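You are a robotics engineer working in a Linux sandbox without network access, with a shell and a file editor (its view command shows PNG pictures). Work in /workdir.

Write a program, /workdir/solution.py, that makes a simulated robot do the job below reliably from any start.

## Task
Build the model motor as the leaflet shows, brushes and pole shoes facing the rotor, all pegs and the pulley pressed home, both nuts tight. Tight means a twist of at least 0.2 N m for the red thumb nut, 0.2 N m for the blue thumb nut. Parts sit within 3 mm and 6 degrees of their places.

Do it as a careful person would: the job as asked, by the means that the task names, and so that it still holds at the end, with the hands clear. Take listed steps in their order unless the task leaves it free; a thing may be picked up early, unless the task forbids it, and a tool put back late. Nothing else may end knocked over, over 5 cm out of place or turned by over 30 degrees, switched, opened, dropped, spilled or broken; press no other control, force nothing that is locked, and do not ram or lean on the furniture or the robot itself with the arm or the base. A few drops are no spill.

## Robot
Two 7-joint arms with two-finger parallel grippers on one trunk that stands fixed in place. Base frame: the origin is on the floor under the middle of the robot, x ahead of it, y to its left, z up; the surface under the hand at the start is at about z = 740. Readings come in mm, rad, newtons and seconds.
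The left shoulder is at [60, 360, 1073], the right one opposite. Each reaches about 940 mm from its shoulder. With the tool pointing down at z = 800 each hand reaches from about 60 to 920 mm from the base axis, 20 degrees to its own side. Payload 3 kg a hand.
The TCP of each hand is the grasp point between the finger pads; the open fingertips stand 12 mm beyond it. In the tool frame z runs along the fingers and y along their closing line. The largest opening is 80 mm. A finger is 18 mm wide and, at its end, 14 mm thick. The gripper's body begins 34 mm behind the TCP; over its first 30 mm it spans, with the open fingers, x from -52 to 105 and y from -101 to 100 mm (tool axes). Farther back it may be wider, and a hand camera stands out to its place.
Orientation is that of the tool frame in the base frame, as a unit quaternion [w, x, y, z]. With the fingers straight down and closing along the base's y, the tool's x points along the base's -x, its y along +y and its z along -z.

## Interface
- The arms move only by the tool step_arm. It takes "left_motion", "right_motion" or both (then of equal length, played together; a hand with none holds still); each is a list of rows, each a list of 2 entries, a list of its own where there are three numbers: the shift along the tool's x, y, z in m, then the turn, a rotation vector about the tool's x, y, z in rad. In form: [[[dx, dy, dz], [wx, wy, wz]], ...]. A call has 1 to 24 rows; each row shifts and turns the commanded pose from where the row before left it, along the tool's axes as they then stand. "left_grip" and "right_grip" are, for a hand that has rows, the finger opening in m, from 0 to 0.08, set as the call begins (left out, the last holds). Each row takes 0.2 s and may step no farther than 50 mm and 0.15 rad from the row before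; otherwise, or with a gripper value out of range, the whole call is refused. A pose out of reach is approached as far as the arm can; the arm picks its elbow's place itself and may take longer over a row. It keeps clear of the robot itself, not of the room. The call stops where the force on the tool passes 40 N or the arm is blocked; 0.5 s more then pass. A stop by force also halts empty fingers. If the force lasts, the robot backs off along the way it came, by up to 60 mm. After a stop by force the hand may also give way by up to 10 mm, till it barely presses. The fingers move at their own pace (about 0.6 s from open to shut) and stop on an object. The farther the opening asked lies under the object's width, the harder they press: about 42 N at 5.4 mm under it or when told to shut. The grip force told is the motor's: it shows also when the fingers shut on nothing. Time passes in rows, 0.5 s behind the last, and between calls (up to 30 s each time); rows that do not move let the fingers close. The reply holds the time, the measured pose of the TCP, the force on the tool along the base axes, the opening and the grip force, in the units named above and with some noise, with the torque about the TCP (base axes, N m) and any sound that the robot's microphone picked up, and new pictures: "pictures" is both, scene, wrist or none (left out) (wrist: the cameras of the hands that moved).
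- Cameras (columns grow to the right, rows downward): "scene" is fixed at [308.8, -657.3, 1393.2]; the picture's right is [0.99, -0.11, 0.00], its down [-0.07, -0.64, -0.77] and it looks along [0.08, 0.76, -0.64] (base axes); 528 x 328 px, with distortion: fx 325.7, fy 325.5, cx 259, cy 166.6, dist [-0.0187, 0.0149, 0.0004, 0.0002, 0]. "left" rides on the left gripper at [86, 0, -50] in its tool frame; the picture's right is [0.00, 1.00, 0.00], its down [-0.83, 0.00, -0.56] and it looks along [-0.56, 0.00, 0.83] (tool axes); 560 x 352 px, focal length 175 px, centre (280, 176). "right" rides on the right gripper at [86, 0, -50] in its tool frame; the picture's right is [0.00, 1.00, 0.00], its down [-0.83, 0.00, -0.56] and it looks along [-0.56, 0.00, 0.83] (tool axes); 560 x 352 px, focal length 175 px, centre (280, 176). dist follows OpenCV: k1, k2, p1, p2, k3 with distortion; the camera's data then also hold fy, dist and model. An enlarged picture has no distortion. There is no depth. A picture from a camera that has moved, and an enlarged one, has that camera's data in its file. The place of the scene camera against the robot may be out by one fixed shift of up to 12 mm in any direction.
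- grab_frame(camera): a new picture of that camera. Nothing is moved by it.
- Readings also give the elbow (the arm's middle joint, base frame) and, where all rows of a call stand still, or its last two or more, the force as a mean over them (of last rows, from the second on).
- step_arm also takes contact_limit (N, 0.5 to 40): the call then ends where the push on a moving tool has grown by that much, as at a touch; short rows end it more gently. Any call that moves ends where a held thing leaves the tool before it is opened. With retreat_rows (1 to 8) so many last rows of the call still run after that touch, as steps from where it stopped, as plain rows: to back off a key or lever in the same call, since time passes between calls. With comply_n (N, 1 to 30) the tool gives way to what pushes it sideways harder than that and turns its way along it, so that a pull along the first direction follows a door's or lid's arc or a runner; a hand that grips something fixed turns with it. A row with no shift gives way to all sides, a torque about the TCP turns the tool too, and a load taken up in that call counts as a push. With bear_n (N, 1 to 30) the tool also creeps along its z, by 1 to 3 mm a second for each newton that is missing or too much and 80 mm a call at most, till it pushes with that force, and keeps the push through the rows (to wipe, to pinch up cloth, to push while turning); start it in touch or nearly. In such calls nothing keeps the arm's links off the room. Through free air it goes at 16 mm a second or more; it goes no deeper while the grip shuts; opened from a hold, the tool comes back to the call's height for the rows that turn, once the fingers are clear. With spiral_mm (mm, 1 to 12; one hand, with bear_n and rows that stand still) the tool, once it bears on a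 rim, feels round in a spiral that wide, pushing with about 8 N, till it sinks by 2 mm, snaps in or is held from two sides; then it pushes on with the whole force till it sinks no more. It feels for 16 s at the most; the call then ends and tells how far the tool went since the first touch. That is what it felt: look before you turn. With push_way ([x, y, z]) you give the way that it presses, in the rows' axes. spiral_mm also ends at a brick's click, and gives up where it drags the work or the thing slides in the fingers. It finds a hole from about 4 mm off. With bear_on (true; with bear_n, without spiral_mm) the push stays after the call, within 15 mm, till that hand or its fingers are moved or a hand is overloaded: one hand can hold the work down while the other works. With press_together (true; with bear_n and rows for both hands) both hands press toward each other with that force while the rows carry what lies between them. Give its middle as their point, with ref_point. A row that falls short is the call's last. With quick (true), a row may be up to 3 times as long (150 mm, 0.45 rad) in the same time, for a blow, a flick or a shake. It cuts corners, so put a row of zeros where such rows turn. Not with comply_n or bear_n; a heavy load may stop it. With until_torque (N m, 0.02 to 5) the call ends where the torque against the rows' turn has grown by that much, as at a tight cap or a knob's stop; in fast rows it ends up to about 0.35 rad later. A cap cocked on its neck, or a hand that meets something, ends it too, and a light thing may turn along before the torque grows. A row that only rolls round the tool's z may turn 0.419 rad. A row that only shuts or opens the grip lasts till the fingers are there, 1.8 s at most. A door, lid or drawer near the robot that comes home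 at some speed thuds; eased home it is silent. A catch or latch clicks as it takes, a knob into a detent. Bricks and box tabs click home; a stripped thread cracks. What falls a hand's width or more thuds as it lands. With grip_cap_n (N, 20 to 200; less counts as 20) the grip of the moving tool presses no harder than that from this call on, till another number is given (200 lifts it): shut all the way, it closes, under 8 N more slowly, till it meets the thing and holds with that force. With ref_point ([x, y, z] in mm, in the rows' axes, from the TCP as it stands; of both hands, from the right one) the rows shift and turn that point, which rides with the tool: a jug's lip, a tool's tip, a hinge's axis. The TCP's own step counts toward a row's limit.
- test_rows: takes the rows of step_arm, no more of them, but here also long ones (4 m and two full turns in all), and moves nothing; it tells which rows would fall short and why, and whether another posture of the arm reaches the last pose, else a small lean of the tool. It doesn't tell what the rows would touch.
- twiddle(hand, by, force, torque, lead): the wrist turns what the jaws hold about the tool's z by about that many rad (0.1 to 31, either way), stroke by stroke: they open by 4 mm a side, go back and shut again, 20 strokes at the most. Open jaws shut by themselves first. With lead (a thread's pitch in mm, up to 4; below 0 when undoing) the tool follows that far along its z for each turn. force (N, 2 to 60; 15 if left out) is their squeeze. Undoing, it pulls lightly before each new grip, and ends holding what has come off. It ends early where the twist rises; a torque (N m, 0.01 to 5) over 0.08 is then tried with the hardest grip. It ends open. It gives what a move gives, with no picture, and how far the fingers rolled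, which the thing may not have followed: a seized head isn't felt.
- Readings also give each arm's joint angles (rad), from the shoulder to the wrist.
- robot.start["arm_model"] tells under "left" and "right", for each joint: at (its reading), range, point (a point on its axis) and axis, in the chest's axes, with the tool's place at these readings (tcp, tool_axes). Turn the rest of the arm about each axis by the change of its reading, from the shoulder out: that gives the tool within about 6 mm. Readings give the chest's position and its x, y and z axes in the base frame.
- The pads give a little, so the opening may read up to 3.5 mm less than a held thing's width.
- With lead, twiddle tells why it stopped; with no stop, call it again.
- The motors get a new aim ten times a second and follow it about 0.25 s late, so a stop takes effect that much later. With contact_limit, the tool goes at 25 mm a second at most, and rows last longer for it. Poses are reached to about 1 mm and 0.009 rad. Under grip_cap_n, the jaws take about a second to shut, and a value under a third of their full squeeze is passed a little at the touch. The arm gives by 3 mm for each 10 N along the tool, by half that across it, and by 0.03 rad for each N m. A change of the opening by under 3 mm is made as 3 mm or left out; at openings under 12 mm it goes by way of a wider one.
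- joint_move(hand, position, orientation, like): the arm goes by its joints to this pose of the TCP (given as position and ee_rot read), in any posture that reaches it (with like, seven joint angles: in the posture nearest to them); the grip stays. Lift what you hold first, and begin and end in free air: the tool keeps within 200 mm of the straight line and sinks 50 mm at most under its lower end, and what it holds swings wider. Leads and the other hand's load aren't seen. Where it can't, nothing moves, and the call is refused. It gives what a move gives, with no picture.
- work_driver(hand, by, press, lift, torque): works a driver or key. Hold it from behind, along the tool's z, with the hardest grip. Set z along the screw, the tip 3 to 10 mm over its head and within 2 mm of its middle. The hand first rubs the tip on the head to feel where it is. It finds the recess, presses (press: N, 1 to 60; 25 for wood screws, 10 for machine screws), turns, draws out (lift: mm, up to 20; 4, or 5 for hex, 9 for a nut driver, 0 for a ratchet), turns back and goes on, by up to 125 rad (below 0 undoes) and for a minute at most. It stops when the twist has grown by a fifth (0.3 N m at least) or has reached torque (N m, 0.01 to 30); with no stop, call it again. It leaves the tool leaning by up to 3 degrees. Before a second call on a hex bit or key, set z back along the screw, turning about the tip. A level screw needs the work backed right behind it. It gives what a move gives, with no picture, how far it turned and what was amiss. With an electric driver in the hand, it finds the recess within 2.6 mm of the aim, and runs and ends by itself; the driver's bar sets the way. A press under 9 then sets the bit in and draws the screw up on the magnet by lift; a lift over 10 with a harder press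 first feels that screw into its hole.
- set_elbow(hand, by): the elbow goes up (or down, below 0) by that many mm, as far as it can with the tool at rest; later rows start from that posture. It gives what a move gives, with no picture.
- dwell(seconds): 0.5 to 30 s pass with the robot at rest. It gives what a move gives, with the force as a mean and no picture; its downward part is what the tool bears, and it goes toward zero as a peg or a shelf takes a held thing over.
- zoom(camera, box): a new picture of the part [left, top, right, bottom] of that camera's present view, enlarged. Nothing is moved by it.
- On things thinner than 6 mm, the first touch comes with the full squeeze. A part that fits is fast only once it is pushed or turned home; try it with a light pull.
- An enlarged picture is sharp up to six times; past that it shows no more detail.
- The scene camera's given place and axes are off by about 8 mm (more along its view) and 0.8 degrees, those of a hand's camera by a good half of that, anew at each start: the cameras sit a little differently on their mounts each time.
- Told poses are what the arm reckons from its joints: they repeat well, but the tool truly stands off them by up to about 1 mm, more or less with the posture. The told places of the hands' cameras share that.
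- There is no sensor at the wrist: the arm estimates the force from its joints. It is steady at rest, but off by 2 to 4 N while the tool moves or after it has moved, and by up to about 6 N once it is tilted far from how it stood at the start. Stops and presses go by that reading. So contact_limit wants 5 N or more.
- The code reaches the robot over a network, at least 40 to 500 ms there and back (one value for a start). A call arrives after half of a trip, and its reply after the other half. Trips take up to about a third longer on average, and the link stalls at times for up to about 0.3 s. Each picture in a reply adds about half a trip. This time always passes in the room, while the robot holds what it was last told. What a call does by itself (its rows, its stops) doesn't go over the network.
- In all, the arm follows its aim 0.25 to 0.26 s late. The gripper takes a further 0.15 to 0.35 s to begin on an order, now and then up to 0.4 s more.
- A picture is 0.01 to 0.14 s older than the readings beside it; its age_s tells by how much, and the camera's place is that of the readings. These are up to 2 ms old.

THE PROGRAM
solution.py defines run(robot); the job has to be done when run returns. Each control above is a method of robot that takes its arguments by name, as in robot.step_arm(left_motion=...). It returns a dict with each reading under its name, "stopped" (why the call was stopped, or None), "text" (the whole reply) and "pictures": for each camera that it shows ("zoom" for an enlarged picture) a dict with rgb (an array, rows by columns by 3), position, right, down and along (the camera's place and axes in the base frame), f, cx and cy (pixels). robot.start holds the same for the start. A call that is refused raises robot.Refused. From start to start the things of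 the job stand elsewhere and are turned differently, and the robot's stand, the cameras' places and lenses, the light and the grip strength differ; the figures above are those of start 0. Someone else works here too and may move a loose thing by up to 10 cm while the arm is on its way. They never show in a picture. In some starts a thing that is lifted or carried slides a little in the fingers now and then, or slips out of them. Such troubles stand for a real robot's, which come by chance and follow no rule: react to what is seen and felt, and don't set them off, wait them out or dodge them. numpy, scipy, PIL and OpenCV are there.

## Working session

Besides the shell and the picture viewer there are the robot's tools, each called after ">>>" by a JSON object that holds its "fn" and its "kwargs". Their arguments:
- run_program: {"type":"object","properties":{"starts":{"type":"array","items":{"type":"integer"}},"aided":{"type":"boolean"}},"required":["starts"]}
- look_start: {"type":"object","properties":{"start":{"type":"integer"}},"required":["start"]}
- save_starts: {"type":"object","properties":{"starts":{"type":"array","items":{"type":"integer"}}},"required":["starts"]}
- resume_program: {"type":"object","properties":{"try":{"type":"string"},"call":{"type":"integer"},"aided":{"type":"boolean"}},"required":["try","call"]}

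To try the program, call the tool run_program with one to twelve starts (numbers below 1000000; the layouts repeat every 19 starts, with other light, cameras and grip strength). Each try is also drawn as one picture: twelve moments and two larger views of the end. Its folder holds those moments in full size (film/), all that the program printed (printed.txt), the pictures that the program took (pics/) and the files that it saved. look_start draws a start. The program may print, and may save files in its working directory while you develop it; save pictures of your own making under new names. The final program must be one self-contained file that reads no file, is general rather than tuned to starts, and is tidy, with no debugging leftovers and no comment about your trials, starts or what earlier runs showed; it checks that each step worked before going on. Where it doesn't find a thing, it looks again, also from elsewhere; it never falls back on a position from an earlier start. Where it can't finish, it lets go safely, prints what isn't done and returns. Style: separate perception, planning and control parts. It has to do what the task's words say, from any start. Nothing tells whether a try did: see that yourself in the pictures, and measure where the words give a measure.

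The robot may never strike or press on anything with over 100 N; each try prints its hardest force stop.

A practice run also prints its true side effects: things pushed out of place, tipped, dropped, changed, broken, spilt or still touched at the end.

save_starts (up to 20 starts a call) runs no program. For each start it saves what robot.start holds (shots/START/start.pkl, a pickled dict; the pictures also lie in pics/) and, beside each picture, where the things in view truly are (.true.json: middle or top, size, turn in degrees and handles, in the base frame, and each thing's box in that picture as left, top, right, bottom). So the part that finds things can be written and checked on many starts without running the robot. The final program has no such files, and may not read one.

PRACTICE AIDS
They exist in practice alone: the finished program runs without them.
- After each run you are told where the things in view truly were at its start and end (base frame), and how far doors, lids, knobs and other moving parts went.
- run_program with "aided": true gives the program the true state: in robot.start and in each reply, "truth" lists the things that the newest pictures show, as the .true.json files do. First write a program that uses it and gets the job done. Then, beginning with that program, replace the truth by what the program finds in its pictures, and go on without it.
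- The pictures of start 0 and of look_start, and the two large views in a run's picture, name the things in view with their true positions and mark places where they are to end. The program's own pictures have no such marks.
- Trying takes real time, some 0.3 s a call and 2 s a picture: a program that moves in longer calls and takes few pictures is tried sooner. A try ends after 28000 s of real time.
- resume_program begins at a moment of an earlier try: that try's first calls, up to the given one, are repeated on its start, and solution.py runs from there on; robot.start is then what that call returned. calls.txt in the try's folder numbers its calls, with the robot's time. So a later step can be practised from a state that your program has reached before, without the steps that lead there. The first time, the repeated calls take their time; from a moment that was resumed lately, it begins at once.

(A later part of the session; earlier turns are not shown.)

View /workdir/tmp/m_left.png

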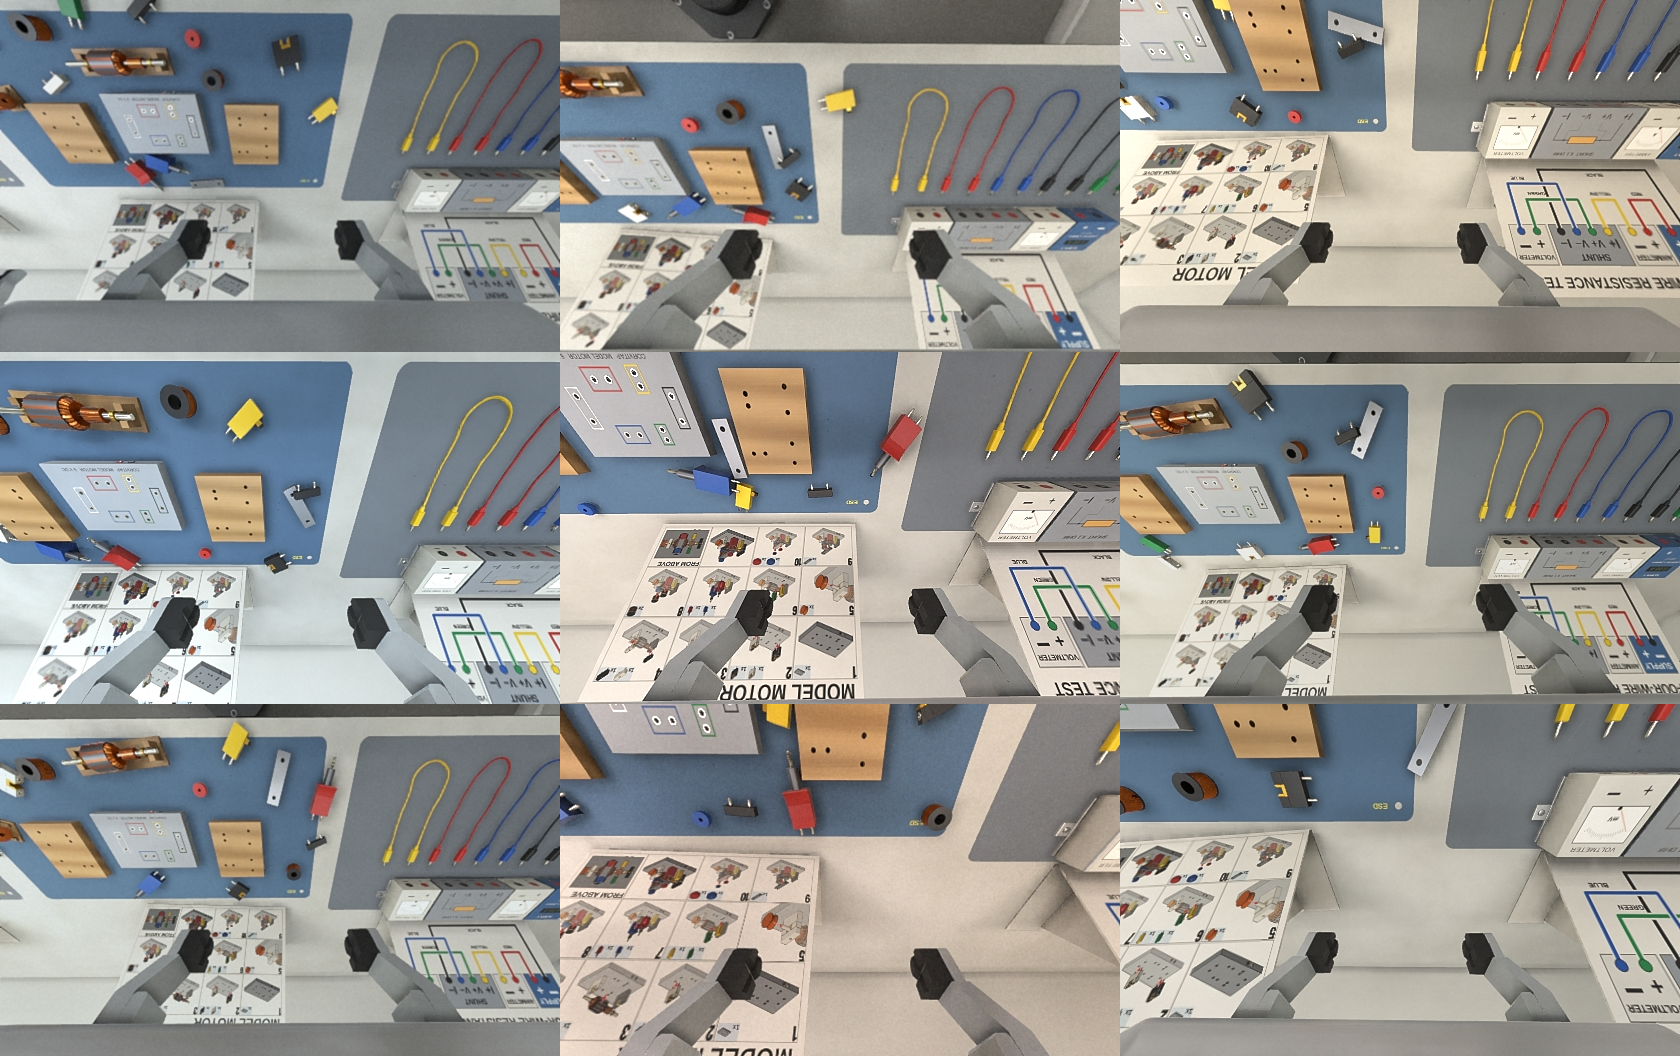

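```bash
cd /workdir; cat > solution.py <<'E'
import numpy as np, os, pickle, time
from scipy.spatial.transform import Rotation as Rot
from PIL import Image
def q2R(q): return Rot.from_quat([q[1],q[2],q[3],q[0]]).as_matrix()
def run(robot):
    print(os.getcwd(), os.listdir('.'))
    st=robot.start
    def move(h,p,R):
        nonlocal st
        p0=np.array(st[h+'_position']);R0=q2R(st[h+'_ee_rot'])
        rv=Rot.from_matrix(R0.T@R).as_rotvec()
        n=int(max(np.linalg.norm(p-p0)/45,np.linalg.norm(rv)/0.14))+1
        rows=[]
        for i in range(n):
            Ri=R0@Rot.from_rotvec(rv*i/n).as_matrix()
            rows.append([list(Ri.T@(p-p0)/n/1000),list(rv/n)])
        for k in range(0,n,24):
            st=robot.step_arm(**{h+'_motion':rows[k:k+24]})
        print(st['text'])
    D=np.diag([-1.,1,-1])
    move('right',np.array([640,0,1060.]),Rot.from_rotvec([0,-0.15,0]).as_matrix()@D)
    t=time.time()
    r=robot.grab_frame(camera='right'); print(r['text'],time.time()-t)
    for x in (160,240,320):
      for y in (100,160,220):
        t=time.time()
        r=robot.zoom(camera='right',box=[x,y,x+100,y+70]); print(r['text'],time.time()-t, r['pictures']['zoom']['rgb'].shape,{k:v for k,v in r['pictures']['zoom'].items() if k!='rgb'})
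E
```

```text
(no output)
```

>>> {"fn": "run_program", "kwargs": {"starts": [0], "aided": true}}

```text
start 0: the program ran to its end; ended at 6 s after 11 calls; force stops 0; side effects: none; picture: runs/003_start0/film.png
truly, at the start (base frame, mm): motor rotor middle [383.0, 22.0, 770.0], turned -179.0 degrees; field coil middle [411.0, 184.0, 753.0], turned -107.0 degrees; field coil middle [334.0, -107.0, 753.0], turned 161.0 degrees; steel bridge middle [667.0, 113.0, 745.0], turned -175.0 degrees; black bearing post middle [372.0, 328.0, 747.0], turned 15.0 degrees; white bearing post middle [344.0, -222.0, 747.0], turned 105.0 degrees; black bearing cap middle [308.0, 90.0, 747.0], turned 36.0 degrees; white bearing cap middle [416.0, -135.0, 747.0], turned -151.0 degrees; orange pulley middle [450.0, -249.0, 762.0], turned -173.0 degrees; yellow brush holder middle [475.0, 409.0, 747.0], turned 35.0 degrees; green brush holder middle [302.0, -34.0, 747.0], turned -156.0 degrees; red pole shoe middle [639.0, -42.0, 755.0], turned 118.0 degrees; blue pole shoe middle [600.0, 28.0, 753.0], turned 161.0 degrees; red thumb nut middle [347.0, 161.0, 747.0], turned -115.0 degrees; blue thumb nut middle [467.0, -314.0, 747.0], turned -96.0 degrees; motor parts holder middle [525.0, -155.0, 750.0], turned -90.0 degrees
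truly, at the end (base frame, mm): motor rotor middle [383.0, 22.0, 770.0], turned -179.0 degrees; field coil middle [411.0, 184.0, 753.0], turned -107.0 degrees; field coil middle [334.0, -107.0, 753.0], turned 161.0 degrees; steel bridge middle [667.0, 113.0, 745.0], turned -175.0 degrees; black bearing post middle [372.0, 328.0, 747.0], turned 15.0 degrees; white bearing post middle [344.0, -222.0, 747.0], turned 105.0 degrees; black bearing cap middle [308.0, 90.0, 747.0], turned 36.0 degrees; white bearing cap middle [416.0, -135.0, 747.0], turned -151.0 degrees; orange pulley middle [450.0, -249.0, 762.0], turned -173.0 degrees; yellow brush holder middle [475.0, 409.0, 747.0], turned 35.0 degrees; green brush holder middle [302.0, -34.0, 747.0], turned -156.0 degrees; red pole shoe middle [639.0, -42.0, 755.0], turned 118.0 degrees; blue pole shoe middle [600.0, 28.0, 753.0], turned 161.0 degrees; red thumb nut middle [347.0, 161.0, 747.0], turned -115.0 degrees; blue thumb nut middle [467.0, -314.0, 747.0], turned -96.0 degrees; motor leaflet middle [825.0, 43.0, 873.0], turned -90.0 degrees
-01]), 'along': array([ 6.764e-01,  2.000e-04, -7.366e-01]), 'f': 880.7, 'cx': 632.0, 'cy': 80.5, 'age_s': 0.015}
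5.03 times; it has an f, cx and cy of its own 0.4820740222930908 (352, 560, 3) {'position': array([5.4780e+02, 4.0000e-01, 1.0973e+03]), 'right': array([-5.e-04,  1.e+00, -1.e-04]), 'down': array([7.366e-01, 5.000e-04, 6.764e-01]), 'along': array([ 6.764e-01,  2.000e-04, -7.366e-01]), 'f': 880.7, 'cx': 632.0, 'cy': -221.3, 'age_s': 0.026}
5.03 times; it has an f, cx and cy of its own 0.43585872650146484 (352, 560, 3) {'position': array([5.4780e+02, 4.0000e-01, 1.0973e+03]), 'right': array([-4.e-04,  1.e+00, -1.e-04]), 'down': array([7.366e-01, 4.000e-04, 6.764e-01]), 'along': array([ 6.764e-01,  2.000e-04, -7.366e-01]), 'f': 880.7, 'cx': 229.7, 'cy': 382.2, 'age_s': 0.027}
5.03 times; it has an f, cx and cy of its own 0.4614133834838867 (352, 560, 3) {'position': array([5.4780e+02, 4.0000e-01, 1.0973e+03]), 'right': array([-4.e-04,  1.e+00, -2.e-04]), 'down': array([7.366e-01, 5.000e-04, 6.764e-01]), 'along': array([ 6.764e-01,  2.000e-04, -7.366e-01]), 'f': 880.7, 'cx': 229.7, 'cy': 80.5, 'age_s': 0.035}
5.03 times; it has an f, cx and cy of its own 0.4482412338256836 (352, 560, 3) {'position': array([5.4780e+02, 4.0000e-01, 1.0973e+03]), 'right': array([-4.e-04,  1.e+00, -1.e-04]), 'down': array([7.366e-01, 5.000e-04, 6.764e-01]), 'along': array([ 6.764e-01,  2.000e-04, -7.366e-01]), 'f': 880.7, 'cx': 229.7, 'cy': -221.3, 'age_s': 0.036}
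5.03 times; it has an f, cx and cy of its own 0.42493629455566406 (352, 560, 3) {'position': array([5.4780e+02, 4.0000e-01, 1.0973e+03]), 'right': array([-4.e-04,  1.e+00, -2.e-04]), 'down': array([7.366e-01, 5.000e-04, 6.764e-01]), 'along': array([ 6.764e-01,  2.000e-04, -7.366e-01]), 'f': 880.7, 'cx': -172.6, 'cy': 382.2, 'age_s': 0.047}
5.03 times; it has an f, cx and cy of its own 0.4089672565460205 (352, 560, 3) {'position': array([5.4780e+02, 4.0000e-01, 1.0973e+03]), 'right': array([-4.e-04,  1.e+00, -1.e-04]), 'down': array([7.366e-01, 5.000e-04, 6.764e-01]), 'along': array([ 6.764e-01,  2.000e-04, -7.366e-01]), 'f': 880.7, 'cx': -172.6, 'cy': 80.5, 'age_s': 0.025}
5.03 times; it has an f, cx and cy of its own 0.4750196933746338 (352, 560, 3) {'position': array([5.4780e+02, 4.0000e-01, 1.0973e+03]), 'right': array([-4.e-04,  1.e+00, -1.e-04]), 'down': array([7.366e-01, 4.000e-04, 6.764e-01]), 'along': array([ 6.764e-01,  2.000e-04, -7.366e-01]), 'f': 880.7, 'cx': -172.6, 'cy': -221.3, 'age_s': 0.046}
```

```bash
cd /workdir; ls -R runs/003_start0; head -60 runs/003_start0/printed.txt | cut -c1-600; cat runs/003_start0/calls.txt | cut -c1-300
```

```text
runs/003_start0:
calls.txt
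film
film.png
pics
printed.txt
solution.py

runs/003_start0/film:
00_0s.png
01_0s.png
02_0s.png
03_5s.png
04_5s.png
05_5s.png
06_5s.png
07_5s.png
08_5s.png
09_6s.png
10_6s.png
11_6s.png

runs/003_start0/pics:
000_left.json
000_left.png
000_right.json
000_right.png
000_scene.json
000_scene.png
002_right.json
002_right.png
003_zoom.json
003_zoom.png
004_zoom.json
004_zoom.png
005_zoom.json
005_zoom.png
006_zoom.json
006_zoom.png
007_zoom.json
007_zoom.png
008_zoom.json
008_zoom.png
009_zoom.json
009_zoom.png
010_zoom.json
010_zoom.png
012_zoom.json
012_zoom.png
/workdir/runs/003_start0 ['.link', 'solution.py', 'printed.txt', 'pics']
clock: 1.5
left_position: [461.2, 308.9, 1078.9]
left_ee_rot: [0.0, -0.001, 1.0, 0.0]
left_contact_force: [0.6, -0.2, -0.3]
left_moment: [0.0, 0.07, -0.07]
left_gripper_width: 80.0
left_grip_force: 0.0
left_joint angles: [0.058, -0.445, 0.063, 2.506, 0.03, 1.08, 0.101]
left_elbow: [-2.1, 358.0, 1394.1]
right_position: [639.9, 0.1, 1060.8]
right_ee_rot: [0.073, 0.001, 0.997, -0.001]
right_contact_force: [-0.2, 1.3, -1.2]
right_moment: [-0.07, -0.13, -0.11]
right_gripper_width: 80.0
right_grip_force: 0.0
right_joint angles: [0.459, 0.358, 0.133, 1.646, -0.152, 1.025, 0.654]
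right_elbow: [223.0, -267.1, 1340.2]
right joints allow a turn about the tool's z of: [1.396, -4.538]
chest position: [-0.1, -0.1, 1073.0]
chest axes: [[1.0, 0.0, 0.0], [0.0, 1.0, 0.0003], [0.0, -0.0003, 1.0]]
taken 0.5029079914093018
5.03 times; it has an f, cx and cy of its own 0.4901754856109619 (352, 560, 3) {'position': array([5.4780e+02, 5.0000e-01, 1.0972e+03]), 'right': array([-4.e-04,  1.e+00, -1.e-04]), 'down': array([7.367e-01, 5.000e-04, 6.763e-01]), 'along': array([ 6.763e-01,  2.000e-04, -7.367e-01]), 'f': 880.7, 'cx': 632.0, 'cy': 382.2, 'age_s': 0.027}
5.03 times; it has an f, cx and cy of its own 0.44524121284484863 (352, 560, 3) {'position': array([5.4780e+02, 4.0000e-01, 1.0973e+03]), 'right': array([-4.e-04,  1.e+00, -1.e-04]), 'down': array([7.366e-01, 4.000e-04, 6.764e-01]), 'along': array([ 6.764e-01,  2.000e-04, -7.366e-01]), 'f': 880.7, 'cx': 632.0, 'cy': 80.5, 'age_s': 0.015}
5.03 times; it has an f, cx and cy of its own 0.4820740222930908 (352, 560, 3) {'position': array([5.4780e+02, 4.0000e-01, 1.0973e+03]), 'right': array([-5.e-04,  1.e+00, -1.e-04]), 'down': array([7.366e-01, 5.000e-04, 6.764e-01]), 'along': array([ 6.764e-01,  2.000e-04, -7.366e-01]), 'f': 880.7, 'cx': 632.0, 'cy': -221.3, 'age_s': 0.026}
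5.03 times; it has an f, cx and cy of its own 0.43585872650146484 (352, 560, 3) {'position': array([5.4780e+02, 4.0000e-01, 1.0973e+03]), 'right': array([-4.e-04,  1.e+00, -1.e-04]), 'down': array([7.366e-01, 4.000e-04, 6.764e-01]), 'along': array([ 6.764e-01,  2.000e-04, -7.366e-01]), 'f': 880.7, 'cx': 229.7, 'cy': 382.2, 'age_s': 0.027}
5.03 times; it has an f, cx and cy of its own 0.4614133834838867 (352, 560, 3) {'position': array([5.4780e+02, 4.0000e-01, 1.0973e+03]), 'right': array([-4.e-04,  1.e+00, -2.e-04]), 'down': array([7.366e-01, 5.000e-04, 6.764e-01]), 'along': array([ 6.764e-01,  2.000e-04, -7.366e-01]), 'f': 880.7, 'cx': 229.7, 'cy': 80.5, 'age_s': 0.035}
5.03 times; it has an f, cx and cy of its own 0.4482412338256836 (352, 560, 3) {'position': array([5.4780e+02, 4.0000e-01, 1.0973e+03]), 'right': array([-4.e-04,  1.e+00, -1.e-04]), 'down': array([7.366e-01, 5.000e-04, 6.764e-01]), 'along': array([ 6.764e-01,  2.000e-04, -7.366e-01]), 'f': 880.7, 'cx': 229.7, 'cy': -221.3, 'age_s': 0.036}
5.03 times; it has an f, cx and cy of its own 0.42493629455566406 (352, 560, 3) {'position': array([5.4780e+02, 4.0000e-01, 1.0973e+03]), 'right': array([-4.e-04,  1.e+00, -2.e-04]), 'down': array([7.366e-01, 5.000e-04, 6.764e-01]), 'along': array([ 6.764e-01,  2.000e-04, -7.366e-01]), 'f': 880.7, 'cx': -172.6, 'cy': 382.2, 'age_s': 0.047}
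5.03 times; it has an f, cx and cy of its own 0.4089672565460205 (352, 560, 3) {'position': array([5.4780e+02, 4.0000e-01, 1.0973e+03]), 'right': array([-4.e-04,  1.e+00, -1.e-04]), 'down': array([7.366e-01, 5.000e-04, 6.764e-01]), 'along': array([ 6.764e-01,  2.000e-04, -7.366e-01]), 'f': 880.7, 'cx': -172.6, 'cy': 80.5, 'age_s': 0.025}
5.03 times; it has an f, cx and cy of its own 0.4750196933746338 (352, 560, 3) {'position': array([5.4780e+02, 4.0000e-01, 1.0973e+03]), 'right': array([-4.e-04,  1.e+00, -1.e-04]), 'down': array([7.366e-01, 4.000e-04, 6.764e-01]), 'along': array([ 6.764e-01,  2.000e-04, -7.366e-01]), 'f': 880.7, 'cx': -172.6, 'cy': -221.3, 'age_s': 0.046}
1 1.5 s step_arm
2 1.8 s grab_frame
3 2.2 s zoom
4 2.6 s zoom
5 3.0 s zoom
6 3.5 s zoom
7 3.9 s zoom
8 4.3 s zoom
9 4.7 s zoom
10 5.1 s zoom
11 5.5 s zoom
```

View /workdir/runs/003_start0/film.png

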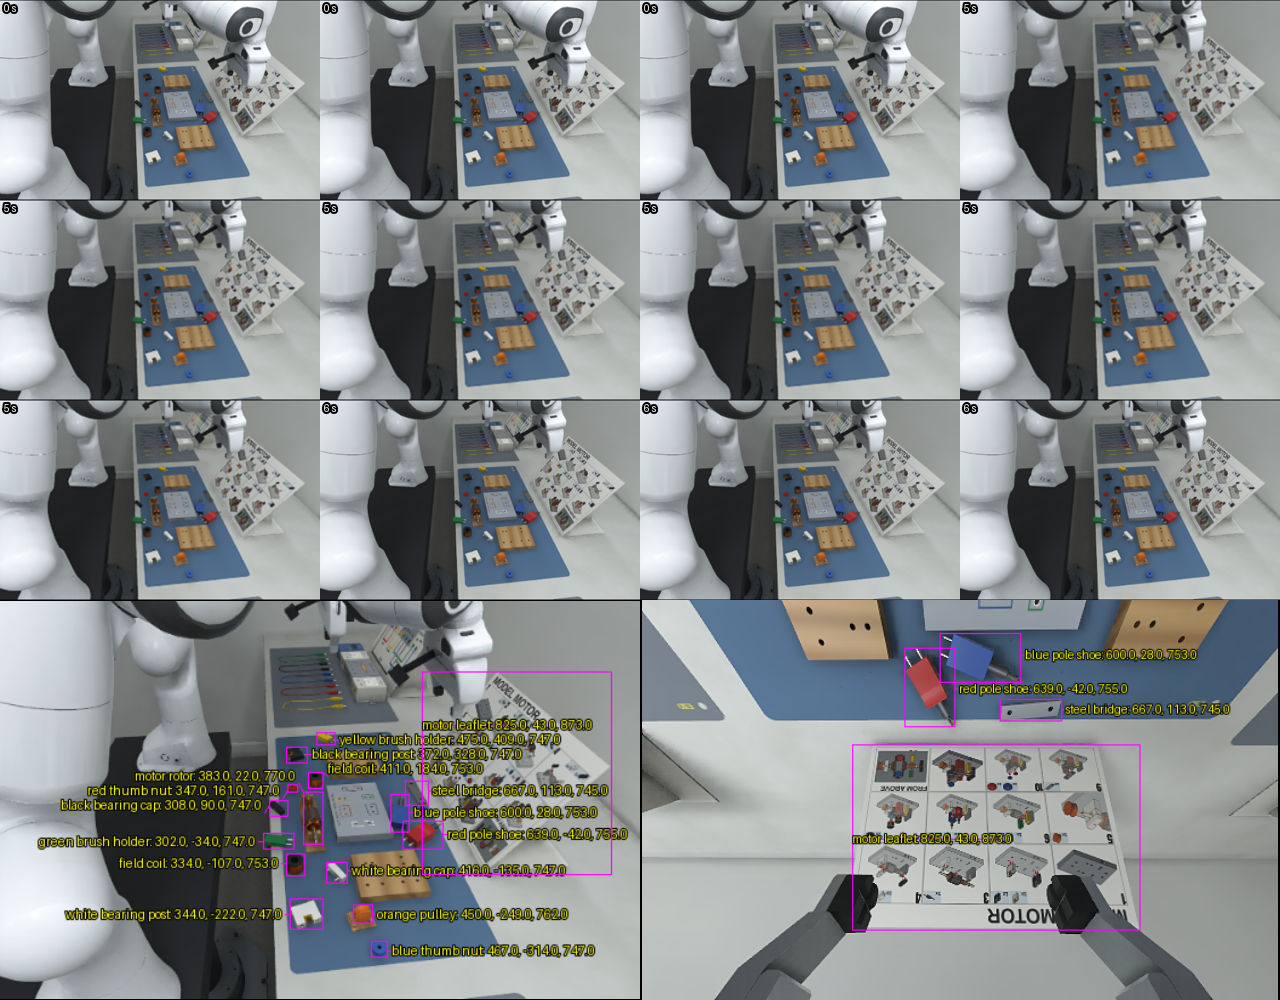

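```bash
cd /workdir; mkdir -p dev; cat > dev/explore.py <<'E'
import numpy as np, os, pickle, time, cv2
from scipy.spatial.transform import Rotation as Rot
from PIL import Image
def q2R(q): return Rot.from_quat([q[1],q[2],q[3],q[0]]).as_matrix()
D=np.diag([-1.,1,-1])
def RX(a): return Rot.from_rotvec([np.radians(a),0,0]).as_matrix()
def RY(a): return Rot.from_rotvec([0,np.radians(a),0]).as_matrix()
def RZ(a): return Rot.from_rotvec([0,0,np.radians(a)]).as_matrix()
class X:
    def __init__(s,robot): s.r=robot; s.st=robot.start
    def pose(s,h): return np.array(s.st[h+'_position']),q2R(s.st[h+'_ee_rot'])
    def move(s,h,p,R,**kw):
        p=np.array(p,float)
        p0,R0=s.pose(h)
        rv=Rot.from_matrix(R0.T@R).as_rotvec()
        n=int(max(np.linalg.norm(p-p0)/45,np.linalg.norm(rv)/0.14))+1
        rows=[]
        for i in range(n):
            Ri=R0@Rot.from_rotvec(rv*i/n).as_matrix()
            rows.append([list(Ri.T@(p-p0)/n/1000),list(rv/n)])
        for k in range(0,n,24):
            s.st=s.r.step_arm(**{h+'_motion':rows[k:k+24]},**kw)
        print('move',h,p,s.st[h+'_position'],s.st['stopped'])
    def cam_at(s,h,c,R):
        s.move(h,np.array(c)-R@np.array([86,0,-50.]),R)
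    def mosaic(s,h,box,z,name,flip=False):
        w,hh=560/z,352/z
        nx=int(np.ceil((box[2]-box[0])/w-1e-6));ny=int(np.ceil((box[3]-box[1])/hh-1e-6))
        M=np.zeros((ny*352,nx*560,3),np.uint8);cam=None
        for i in range(nx):
            for j in range(ny):
                p=s.r.zoom(camera=h,box=[box[0]+i*w,box[1]+j*hh,box[0]+(i+1)*w,box[1]+(j+1)*hh])['pictures']['zoom']
                M[j*352:(j+1)*352,i*560:(i+1)*560]=p['rgb']
                if cam is None: cam=dict(p)
                print(name,i,j,p['f'],p['cx'],p['cy'],p['rgb'].shape)
        cam['rgb']=M
        pickle.dump(cam,open(name+'.pkl','wb'))
        Image.fromarray(M[::-1,::-1] if flip else M).save(name+'.png')
E
cat dev/explore.py > solution.py; cat >> solution.py <<'E'
def run(robot):
    x=X(robot)
    x.cam_at('right',[590,43,1030],RY(-20)@D)
    robot.grab_frame(camera='right')
    x.mosaic('right',[130,50,430,280],5.5,'leaf',True)
    x.cam_at('right',[520,43,1000],RY(34)@D)
    robot.grab_frame(camera='right')
    x.mosaic('right',[190,90,370,260],4,'base',True)
    x.cam_at('right',[383,22,950],RY(34)@D)
    x.mosaic('right',[175,126,385,226],4,'rotor',True)
E
```

```text
(no output)
```

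>>> {"fn": "run_program", "kwargs": {"starts": [0], "aided": true}}

```text
start 0: the program ran to its end; ended at 18 s after 25 calls; force stops 0; side effects: none; picture: runs/004_start0/film.png
truly, at the start (base frame, mm): motor rotor middle [383.0, 22.0, 770.0], turned -179.0 degrees; field coil middle [411.0, 184.0, 753.0], turned -107.0 degrees; field coil middle [334.0, -107.0, 753.0], turned 161.0 degrees; steel bridge middle [667.0, 113.0, 745.0], turned -175.0 degrees; black bearing post middle [372.0, 328.0, 747.0], turned 15.0 degrees; white bearing post middle [344.0, -222.0, 747.0], turned 105.0 degrees; black bearing cap middle [308.0, 90.0, 747.0], turned 36.0 degrees; white bearing cap middle [416.0, -135.0, 747.0], turned -151.0 degrees; orange pulley middle [450.0, -249.0, 762.0], turned -173.0 degrees; yellow brush holder middle [475.0, 409.0, 747.0], turned 35.0 degrees; green brush holder middle [302.0, -34.0, 747.0], turned -156.0 degrees; red pole shoe middle [639.0, -42.0, 755.0], turned 118.0 degrees; blue pole shoe middle [600.0, 28.0, 753.0], turned 161.0 degrees; red thumb nut middle [347.0, 161.0, 747.0], turned -115.0 degrees; blue thumb nut middle [467.0, -314.0, 747.0], turned -96.0 degrees; motor parts holder middle [525.0, -155.0, 750.0], turned -90.0 degrees
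truly, at the end (base frame, mm): motor rotor middle [383.0, 22.0, 770.0], turned -179.0 degrees; field coil middle [411.0, 184.0, 753.0], turned -107.0 degrees; field coil middle [334.0, -107.0, 753.0], turned 161.0 degrees; steel bridge middle [667.0, 113.0, 745.0], turned -175.0 degrees; black bearing post middle [372.0, 328.0, 747.0], turned 15.0 degrees; white bearing post middle [344.0, -222.0, 747.0], turned 105.0 degrees; black bearing cap middle [308.0, 90.0, 747.0], turned 36.0 degrees; white bearing cap middle [416.0, -135.0, 747.0], turned -151.0 degrees; orange pulley middle [450.0, -249.0, 762.0], turned -173.0 degrees; yellow brush holder middle [475.0, 409.0, 747.0], turned 35.0 degrees; green brush holder middle [302.0, -34.0, 747.0], turned -156.0 degrees; red pole shoe middle [639.0, -42.0, 755.0], turned 118.0 degrees; blue pole shoe middle [600.0, 28.0, 753.0], turned 161.0 degrees; red thumb nut middle [347.0, 161.0, 747.0], turned -115.0 degrees; blue thumb nut middle [467.0, -314.0, 747.0], turned -96.0 degrees; rotor rest middle [382.0, 19.0, 756.0], turned -89.0 degrees
move right [ 687.91457255   43.         1012.42910129] [688.1, 42.1, 1013.9] None
leaf 0 0 963.2 825.0 693.0 (352, 560, 3)
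leaf 0 1 963.2 825.0 341.0 (352, 560, 3)
leaf 0 2 963.2 825.0 -11.0 (352, 560, 3)
leaf 0 3 963.2 825.0 -363.0 (352, 560, 3)
leaf 1 0 963.2 265.1 693.0 (352, 560, 3)
leaf 1 1 963.2 265.1 341.0 (352, 560, 3)
leaf 1 2 963.2 265.1 -11.0 (352, 560, 3)
leaf 1 3 963.2 265.1 -363.0 (352, 560, 3)
leaf 2 0 962.5 -294.6 692.6 (352, 560, 3)
leaf 2 1 962.5 -294.6 340.9 (352, 560, 3)
leaf 2 2 962.5 -294.6 -10.8 (352, 560, 3)
leaf 2 3 962.5 -294.6 -362.6 (352, 560, 3)
move right [563.33758607  43.         910.45753167] [562.9, 43.7, 909.2] None
base 0 0 700.5 360.0 344.0 (352, 560, 3)
base 0 1 700.5 360.0 -8.0 (352, 560, 3)
base 1 0 700.5 -200.0 344.0 (352, 560, 3)
base 1 1 700.5 -200.0 -8.0 (352, 560, 3)
move right [426.33758607  22.         860.45753167] [426.8, 22.0, 860.5] None
rotor 0 0 700.5 420.0 200.0 (352, 560, 3)
rotor 0 1 700.5 420.0 -152.0 (352, 560, 3)
rotor 1 0 700.5 -140.0 200.0 (352, 560, 3)
rotor 1 1 700.5 -140.0 -152.0 (352, 560, 3)
```

View /workdir/runs/004_start0/leaf.png

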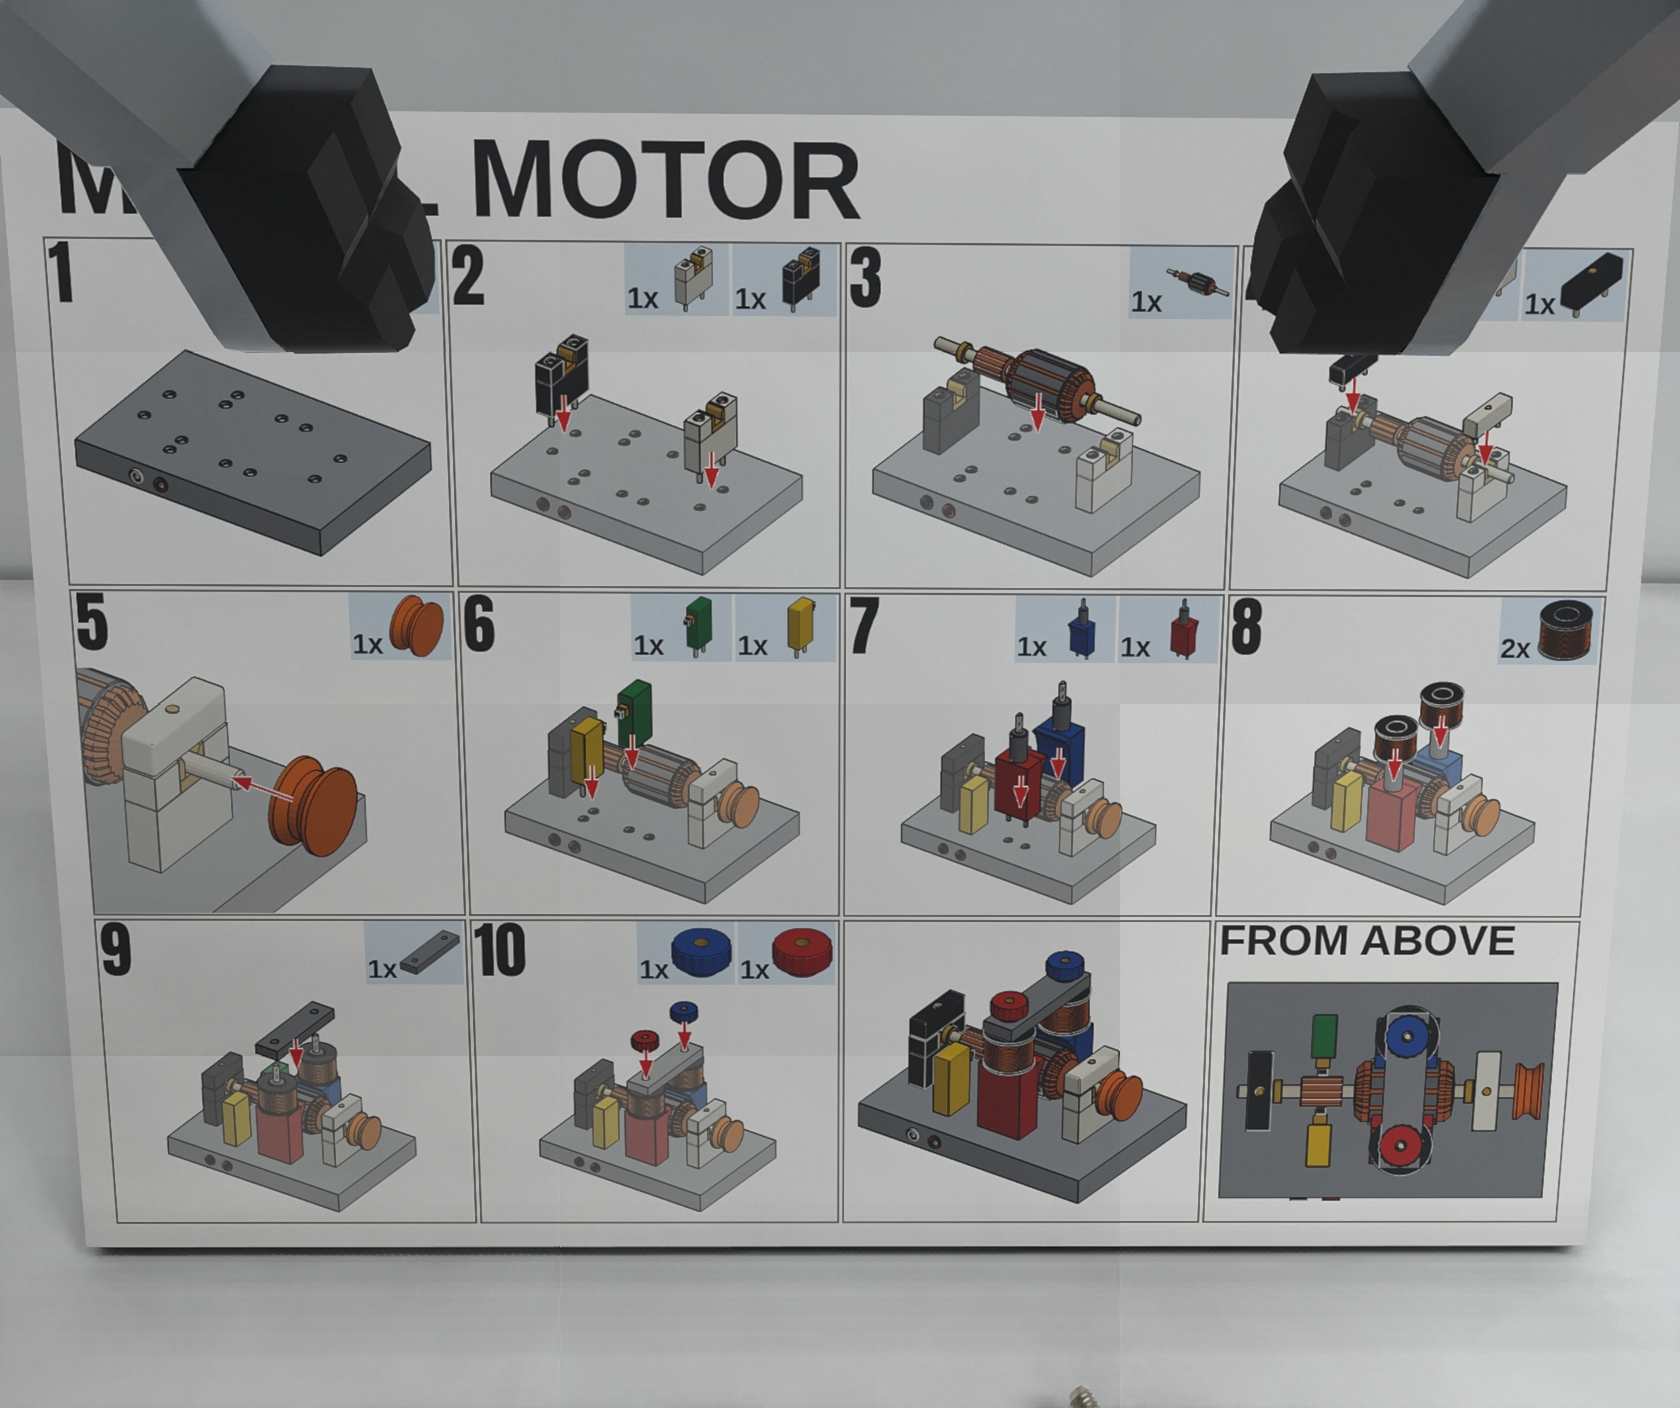

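View /workdir/runs/004_start0/base.png

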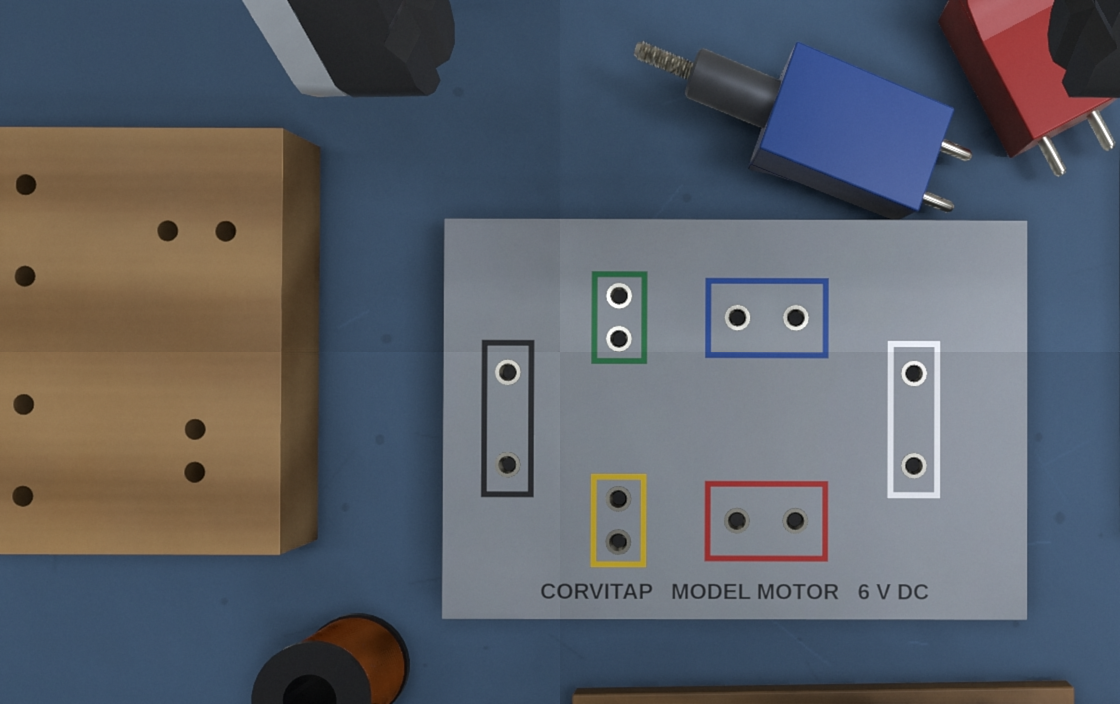

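View /workdir/runs/004_start0/rotor.png

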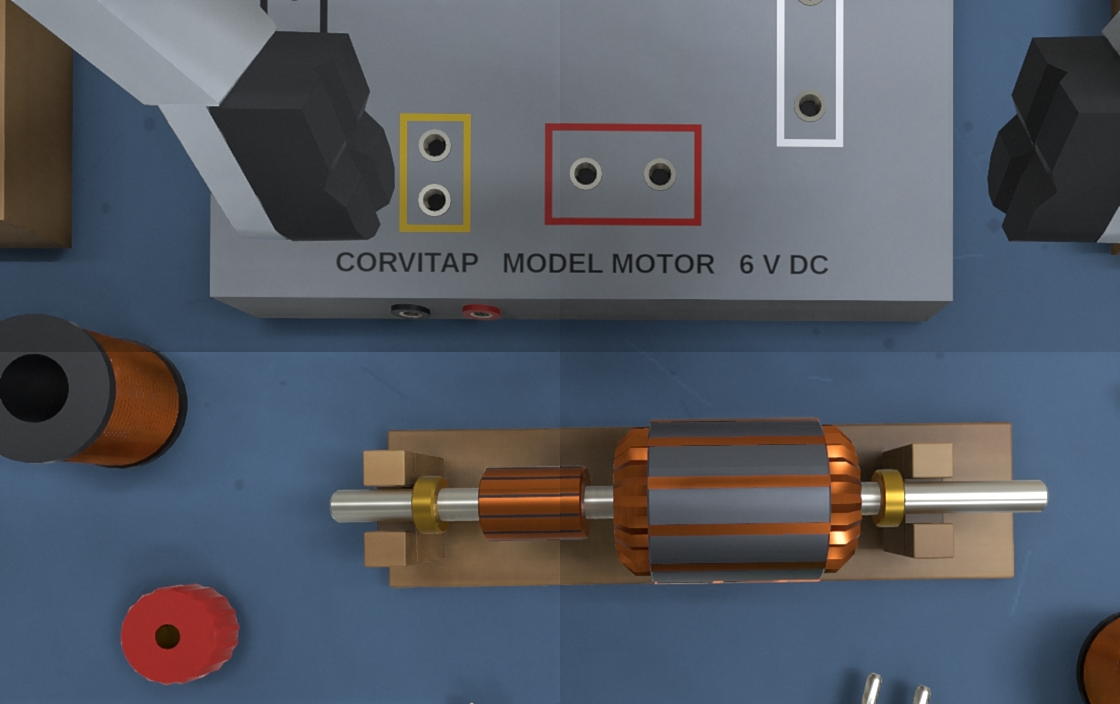

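```bash
cd /workdir; cat dev/explore.py > solution.py; cat >> solution.py <<'E'
def run(robot):
    x=X(robot)
    T={}
    print(robot.start.keys())
    for t in robot.start['truth']: print(t)
    parts={'bpost':(372,328,747),'wpost':(344,-222,747),'bcap':(308,90,747),'wcap':(416,-135,747),'pulley':(450,-249,762),'yellow':(475,409,747),'green':(302,-34,747),'red':(639,-42,755),'blue':(600,28,753),'rnut':(347,161,747),'coil':(411,184,753),'bridge':(667,113,745)}
    def shots(h,n):
        c=np.array(parts[n],float)
        for k,(tilt,yaw) in enumerate([(34,0),(0,0),(0,70),(0,-70)]):
            R=RZ(yaw)@RY(tilt)@D
            al=R@np.array([-0.56,0,0.83]); al/=np.linalg.norm(al)
            x.cam_at(h,c-al*(190 if k==0 else 200),R)
            robot.dwell(seconds=0.5)
            z=4.5 if n in('red','blue','bridge') else 6
            if n in('red','blue','bridge'): z=3
            x.mosaic(h,[280-280/z,176-176/z,280+280/z,176+176/z],z,f'{n}_{k}',True)
    x.move('right',[450,-300,1000],D)
    for n in ['bpost','yellow','coil','rnut','bcap','bridge']: shots('left',n)
    x.move('left',[450,450,1000],D)
    for n in ['wpost','pulley','wcap','green','red','blue']: shots('right',n)
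E
```

```text
(no output)
```

>>> {"fn": "run_program", "kwargs": {"starts": [0], "aided": true}}

```text
start 0: the program ran to its end; ended at 238 s after 146 calls; force stops 0; side effects: none; picture: runs/005_start0/film.png
truly, at the start (base frame, mm): motor rotor middle [383.0, 22.0, 770.0], turned -179.0 degrees; field coil middle [411.0, 184.0, 753.0], turned -107.0 degrees; field coil middle [334.0, -107.0, 753.0], turned 161.0 degrees; steel bridge middle [667.0, 113.0, 745.0], turned -175.0 degrees; black bearing post middle [372.0, 328.0, 747.0], turned 15.0 degrees; white bearing post middle [344.0, -222.0, 747.0], turned 105.0 degrees; black bearing cap middle [308.0, 90.0, 747.0], turned 36.0 degrees; white bearing cap middle [416.0, -135.0, 747.0], turned -151.0 degrees; orange pulley middle [450.0, -249.0, 762.0], turned -173.0 degrees; yellow brush holder middle [475.0, 409.0, 747.0], turned 35.0 degrees; green brush holder middle [302.0, -34.0, 747.0], turned -156.0 degrees; red pole shoe middle [639.0, -42.0, 755.0], turned 118.0 degrees; blue pole shoe middle [600.0, 28.0, 753.0], turned 161.0 degrees; red thumb nut middle [347.0, 161.0, 747.0], turned -115.0 degrees; blue thumb nut middle [467.0, -314.0, 747.0], turned -96.0 degrees; motor parts holder middle [525.0, -155.0, 750.0], turned -90.0 degrees
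truly, at the end (base frame, mm): motor rotor middle [383.0, 22.0, 770.0], turned -179.0 degrees; field coil middle [411.0, 184.0, 753.0], turned -107.0 degrees; field coil middle [334.0, -107.0, 753.0], turned 161.0 degrees; steel bridge middle [667.0, 113.0, 745.0], turned -175.0 degrees; black bearing post middle [372.0, 328.0, 747.0], turned 15.0 degrees; white bearing post middle [344.0, -222.0, 747.0], turned 105.0 degrees; black bearing cap middle [308.0, 90.0, 747.0], turned 36.0 degrees; white bearing cap middle [416.0, -135.0, 747.0], turned -151.0 degrees; orange pulley middle [450.0, -249.0, 762.0], turned -173.0 degrees; yellow brush holder middle [475.0, 409.0, 747.0], turned 35.0 degrees; green brush holder middle [302.0, -34.0, 747.0], turned -156.0 degrees; red pole shoe middle [639.0, -42.0, 755.0], turned 118.0 degrees; blue pole shoe middle [600.0, 28.0, 753.0], turned 161.0 degrees; red thumb nut middle [347.0, 161.0, 747.0], turned -115.0 degrees; blue thumb nut middle [467.0, -314.0, 747.0], turned -96.0 degrees; motor base middle [500.0, 50.0, 751.0], turned -90.0 degrees
352, 560, 3)
move right [ 493.31274026 -249.          862.45753005] [493.5, -249.4, 863.2] None
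pulley_0 0 0 1050.1 280.0 176.0 (352, 560, 3)
move right [ 424.13973805 -249.          877.79288825] [424.5, -249.0, 877.2] None
pulley_1 0 0 1050.1 280.0 176.0 (352, 560, 3)
move right [ 441.1552695  -273.30069733  877.79288825] [441.0, -272.8, 877.8] None
pulley_2 0 0 1050.1 280.0 176.0 (352, 560, 3)
move right [ 441.1552695  -224.69930267  877.79288825] [441.0, -224.1, 878.0] None
pulley_3 0 0 1050.1 280.0 176.0 (352, 560, 3)
move right [ 459.31274026 -135.          847.45753005] [459.6, -135.4, 847.9] None
wcap_0 0 0 1050.1 280.0 176.0 (352, 560, 3)
move right [ 390.13973805 -135.          862.79288825] [389.9, -134.7, 862.4] None
wcap_1 0 0 1050.1 280.0 176.0 (352, 560, 3)
move right [ 407.1552695  -159.30069733  862.79288825] [407.4, -159.3, 863.0] None
wcap_2 0 0 1050.1 280.0 176.0 (352, 560, 3)
move right [ 407.1552695  -110.69930267  862.79288825] [407.1, -110.5, 862.6] None
wcap_3 0 0 1050.1 280.0 176.0 (352, 560, 3)
move right [345.31274026 -34.         847.45753005] [345.3, -34.4, 847.2] None
green_0 0 0 1050.1 280.0 176.0 (352, 560, 3)
move right [276.13973805 -34.         862.79288825] [276.2, -34.0, 863.1] None
green_1 0 0 1050.1 280.0 176.0 (352, 560, 3)
move right [293.1552695  -58.30069733 862.79288825] [293.1, -57.2, 862.9] None
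green_2 0 0 1050.1 280.0 176.0 (352, 560, 3)
move right [293.1552695   -9.69930267 862.79288825] [293.4, -11.3, 862.7] None
green_3 0 0 1050.1 280.0 176.0 (352, 560, 3)
move right [682.31274026 -42.         855.45753005] [673.4, -39.0, 856.6] None
red_0 0 0 525.1 280.0 176.0 (352, 560, 3)
move right [613.13973805 -42.         870.79288825] [614.3, -42.7, 871.1] None
red_1 0 0 525.1 280.0 176.0 (352, 560, 3)
move right [630.1552695  -66.30069733 870.79288825] [629.5, -65.5, 871.4] None
red_2 0 0 525.1 280.0 176.0 (352, 560, 3)
move right [630.1552695  -17.69930267 870.79288825] [630.3, -17.5, 870.2] None
red_3 0 0 525.1 280.0 176.0 (352, 560, 3)
move right [643.31274026  28.         853.45753005] [643.1, 26.2, 855.6] None
blue_0 0 0 525.1 280.0 176.0 (352, 560, 3)
move right [574.13973805  28.         868.79288825] [574.6, 27.0, 868.3] None
blue_1 0 0 525.1 280.0 176.0 (352, 560, 3)
move right [591.1552695    3.69930267 868.79288825] [591.1, 4.5, 868.9] None
blue_2 0 0 525.1 280.0 176.0 (352, 560, 3)
move right [591.1552695   52.30069733 868.79288825] [590.8, 52.1, 869.2] None
blue_3 0 0 525.1 280.0 176.0 (352, 560, 3)
```

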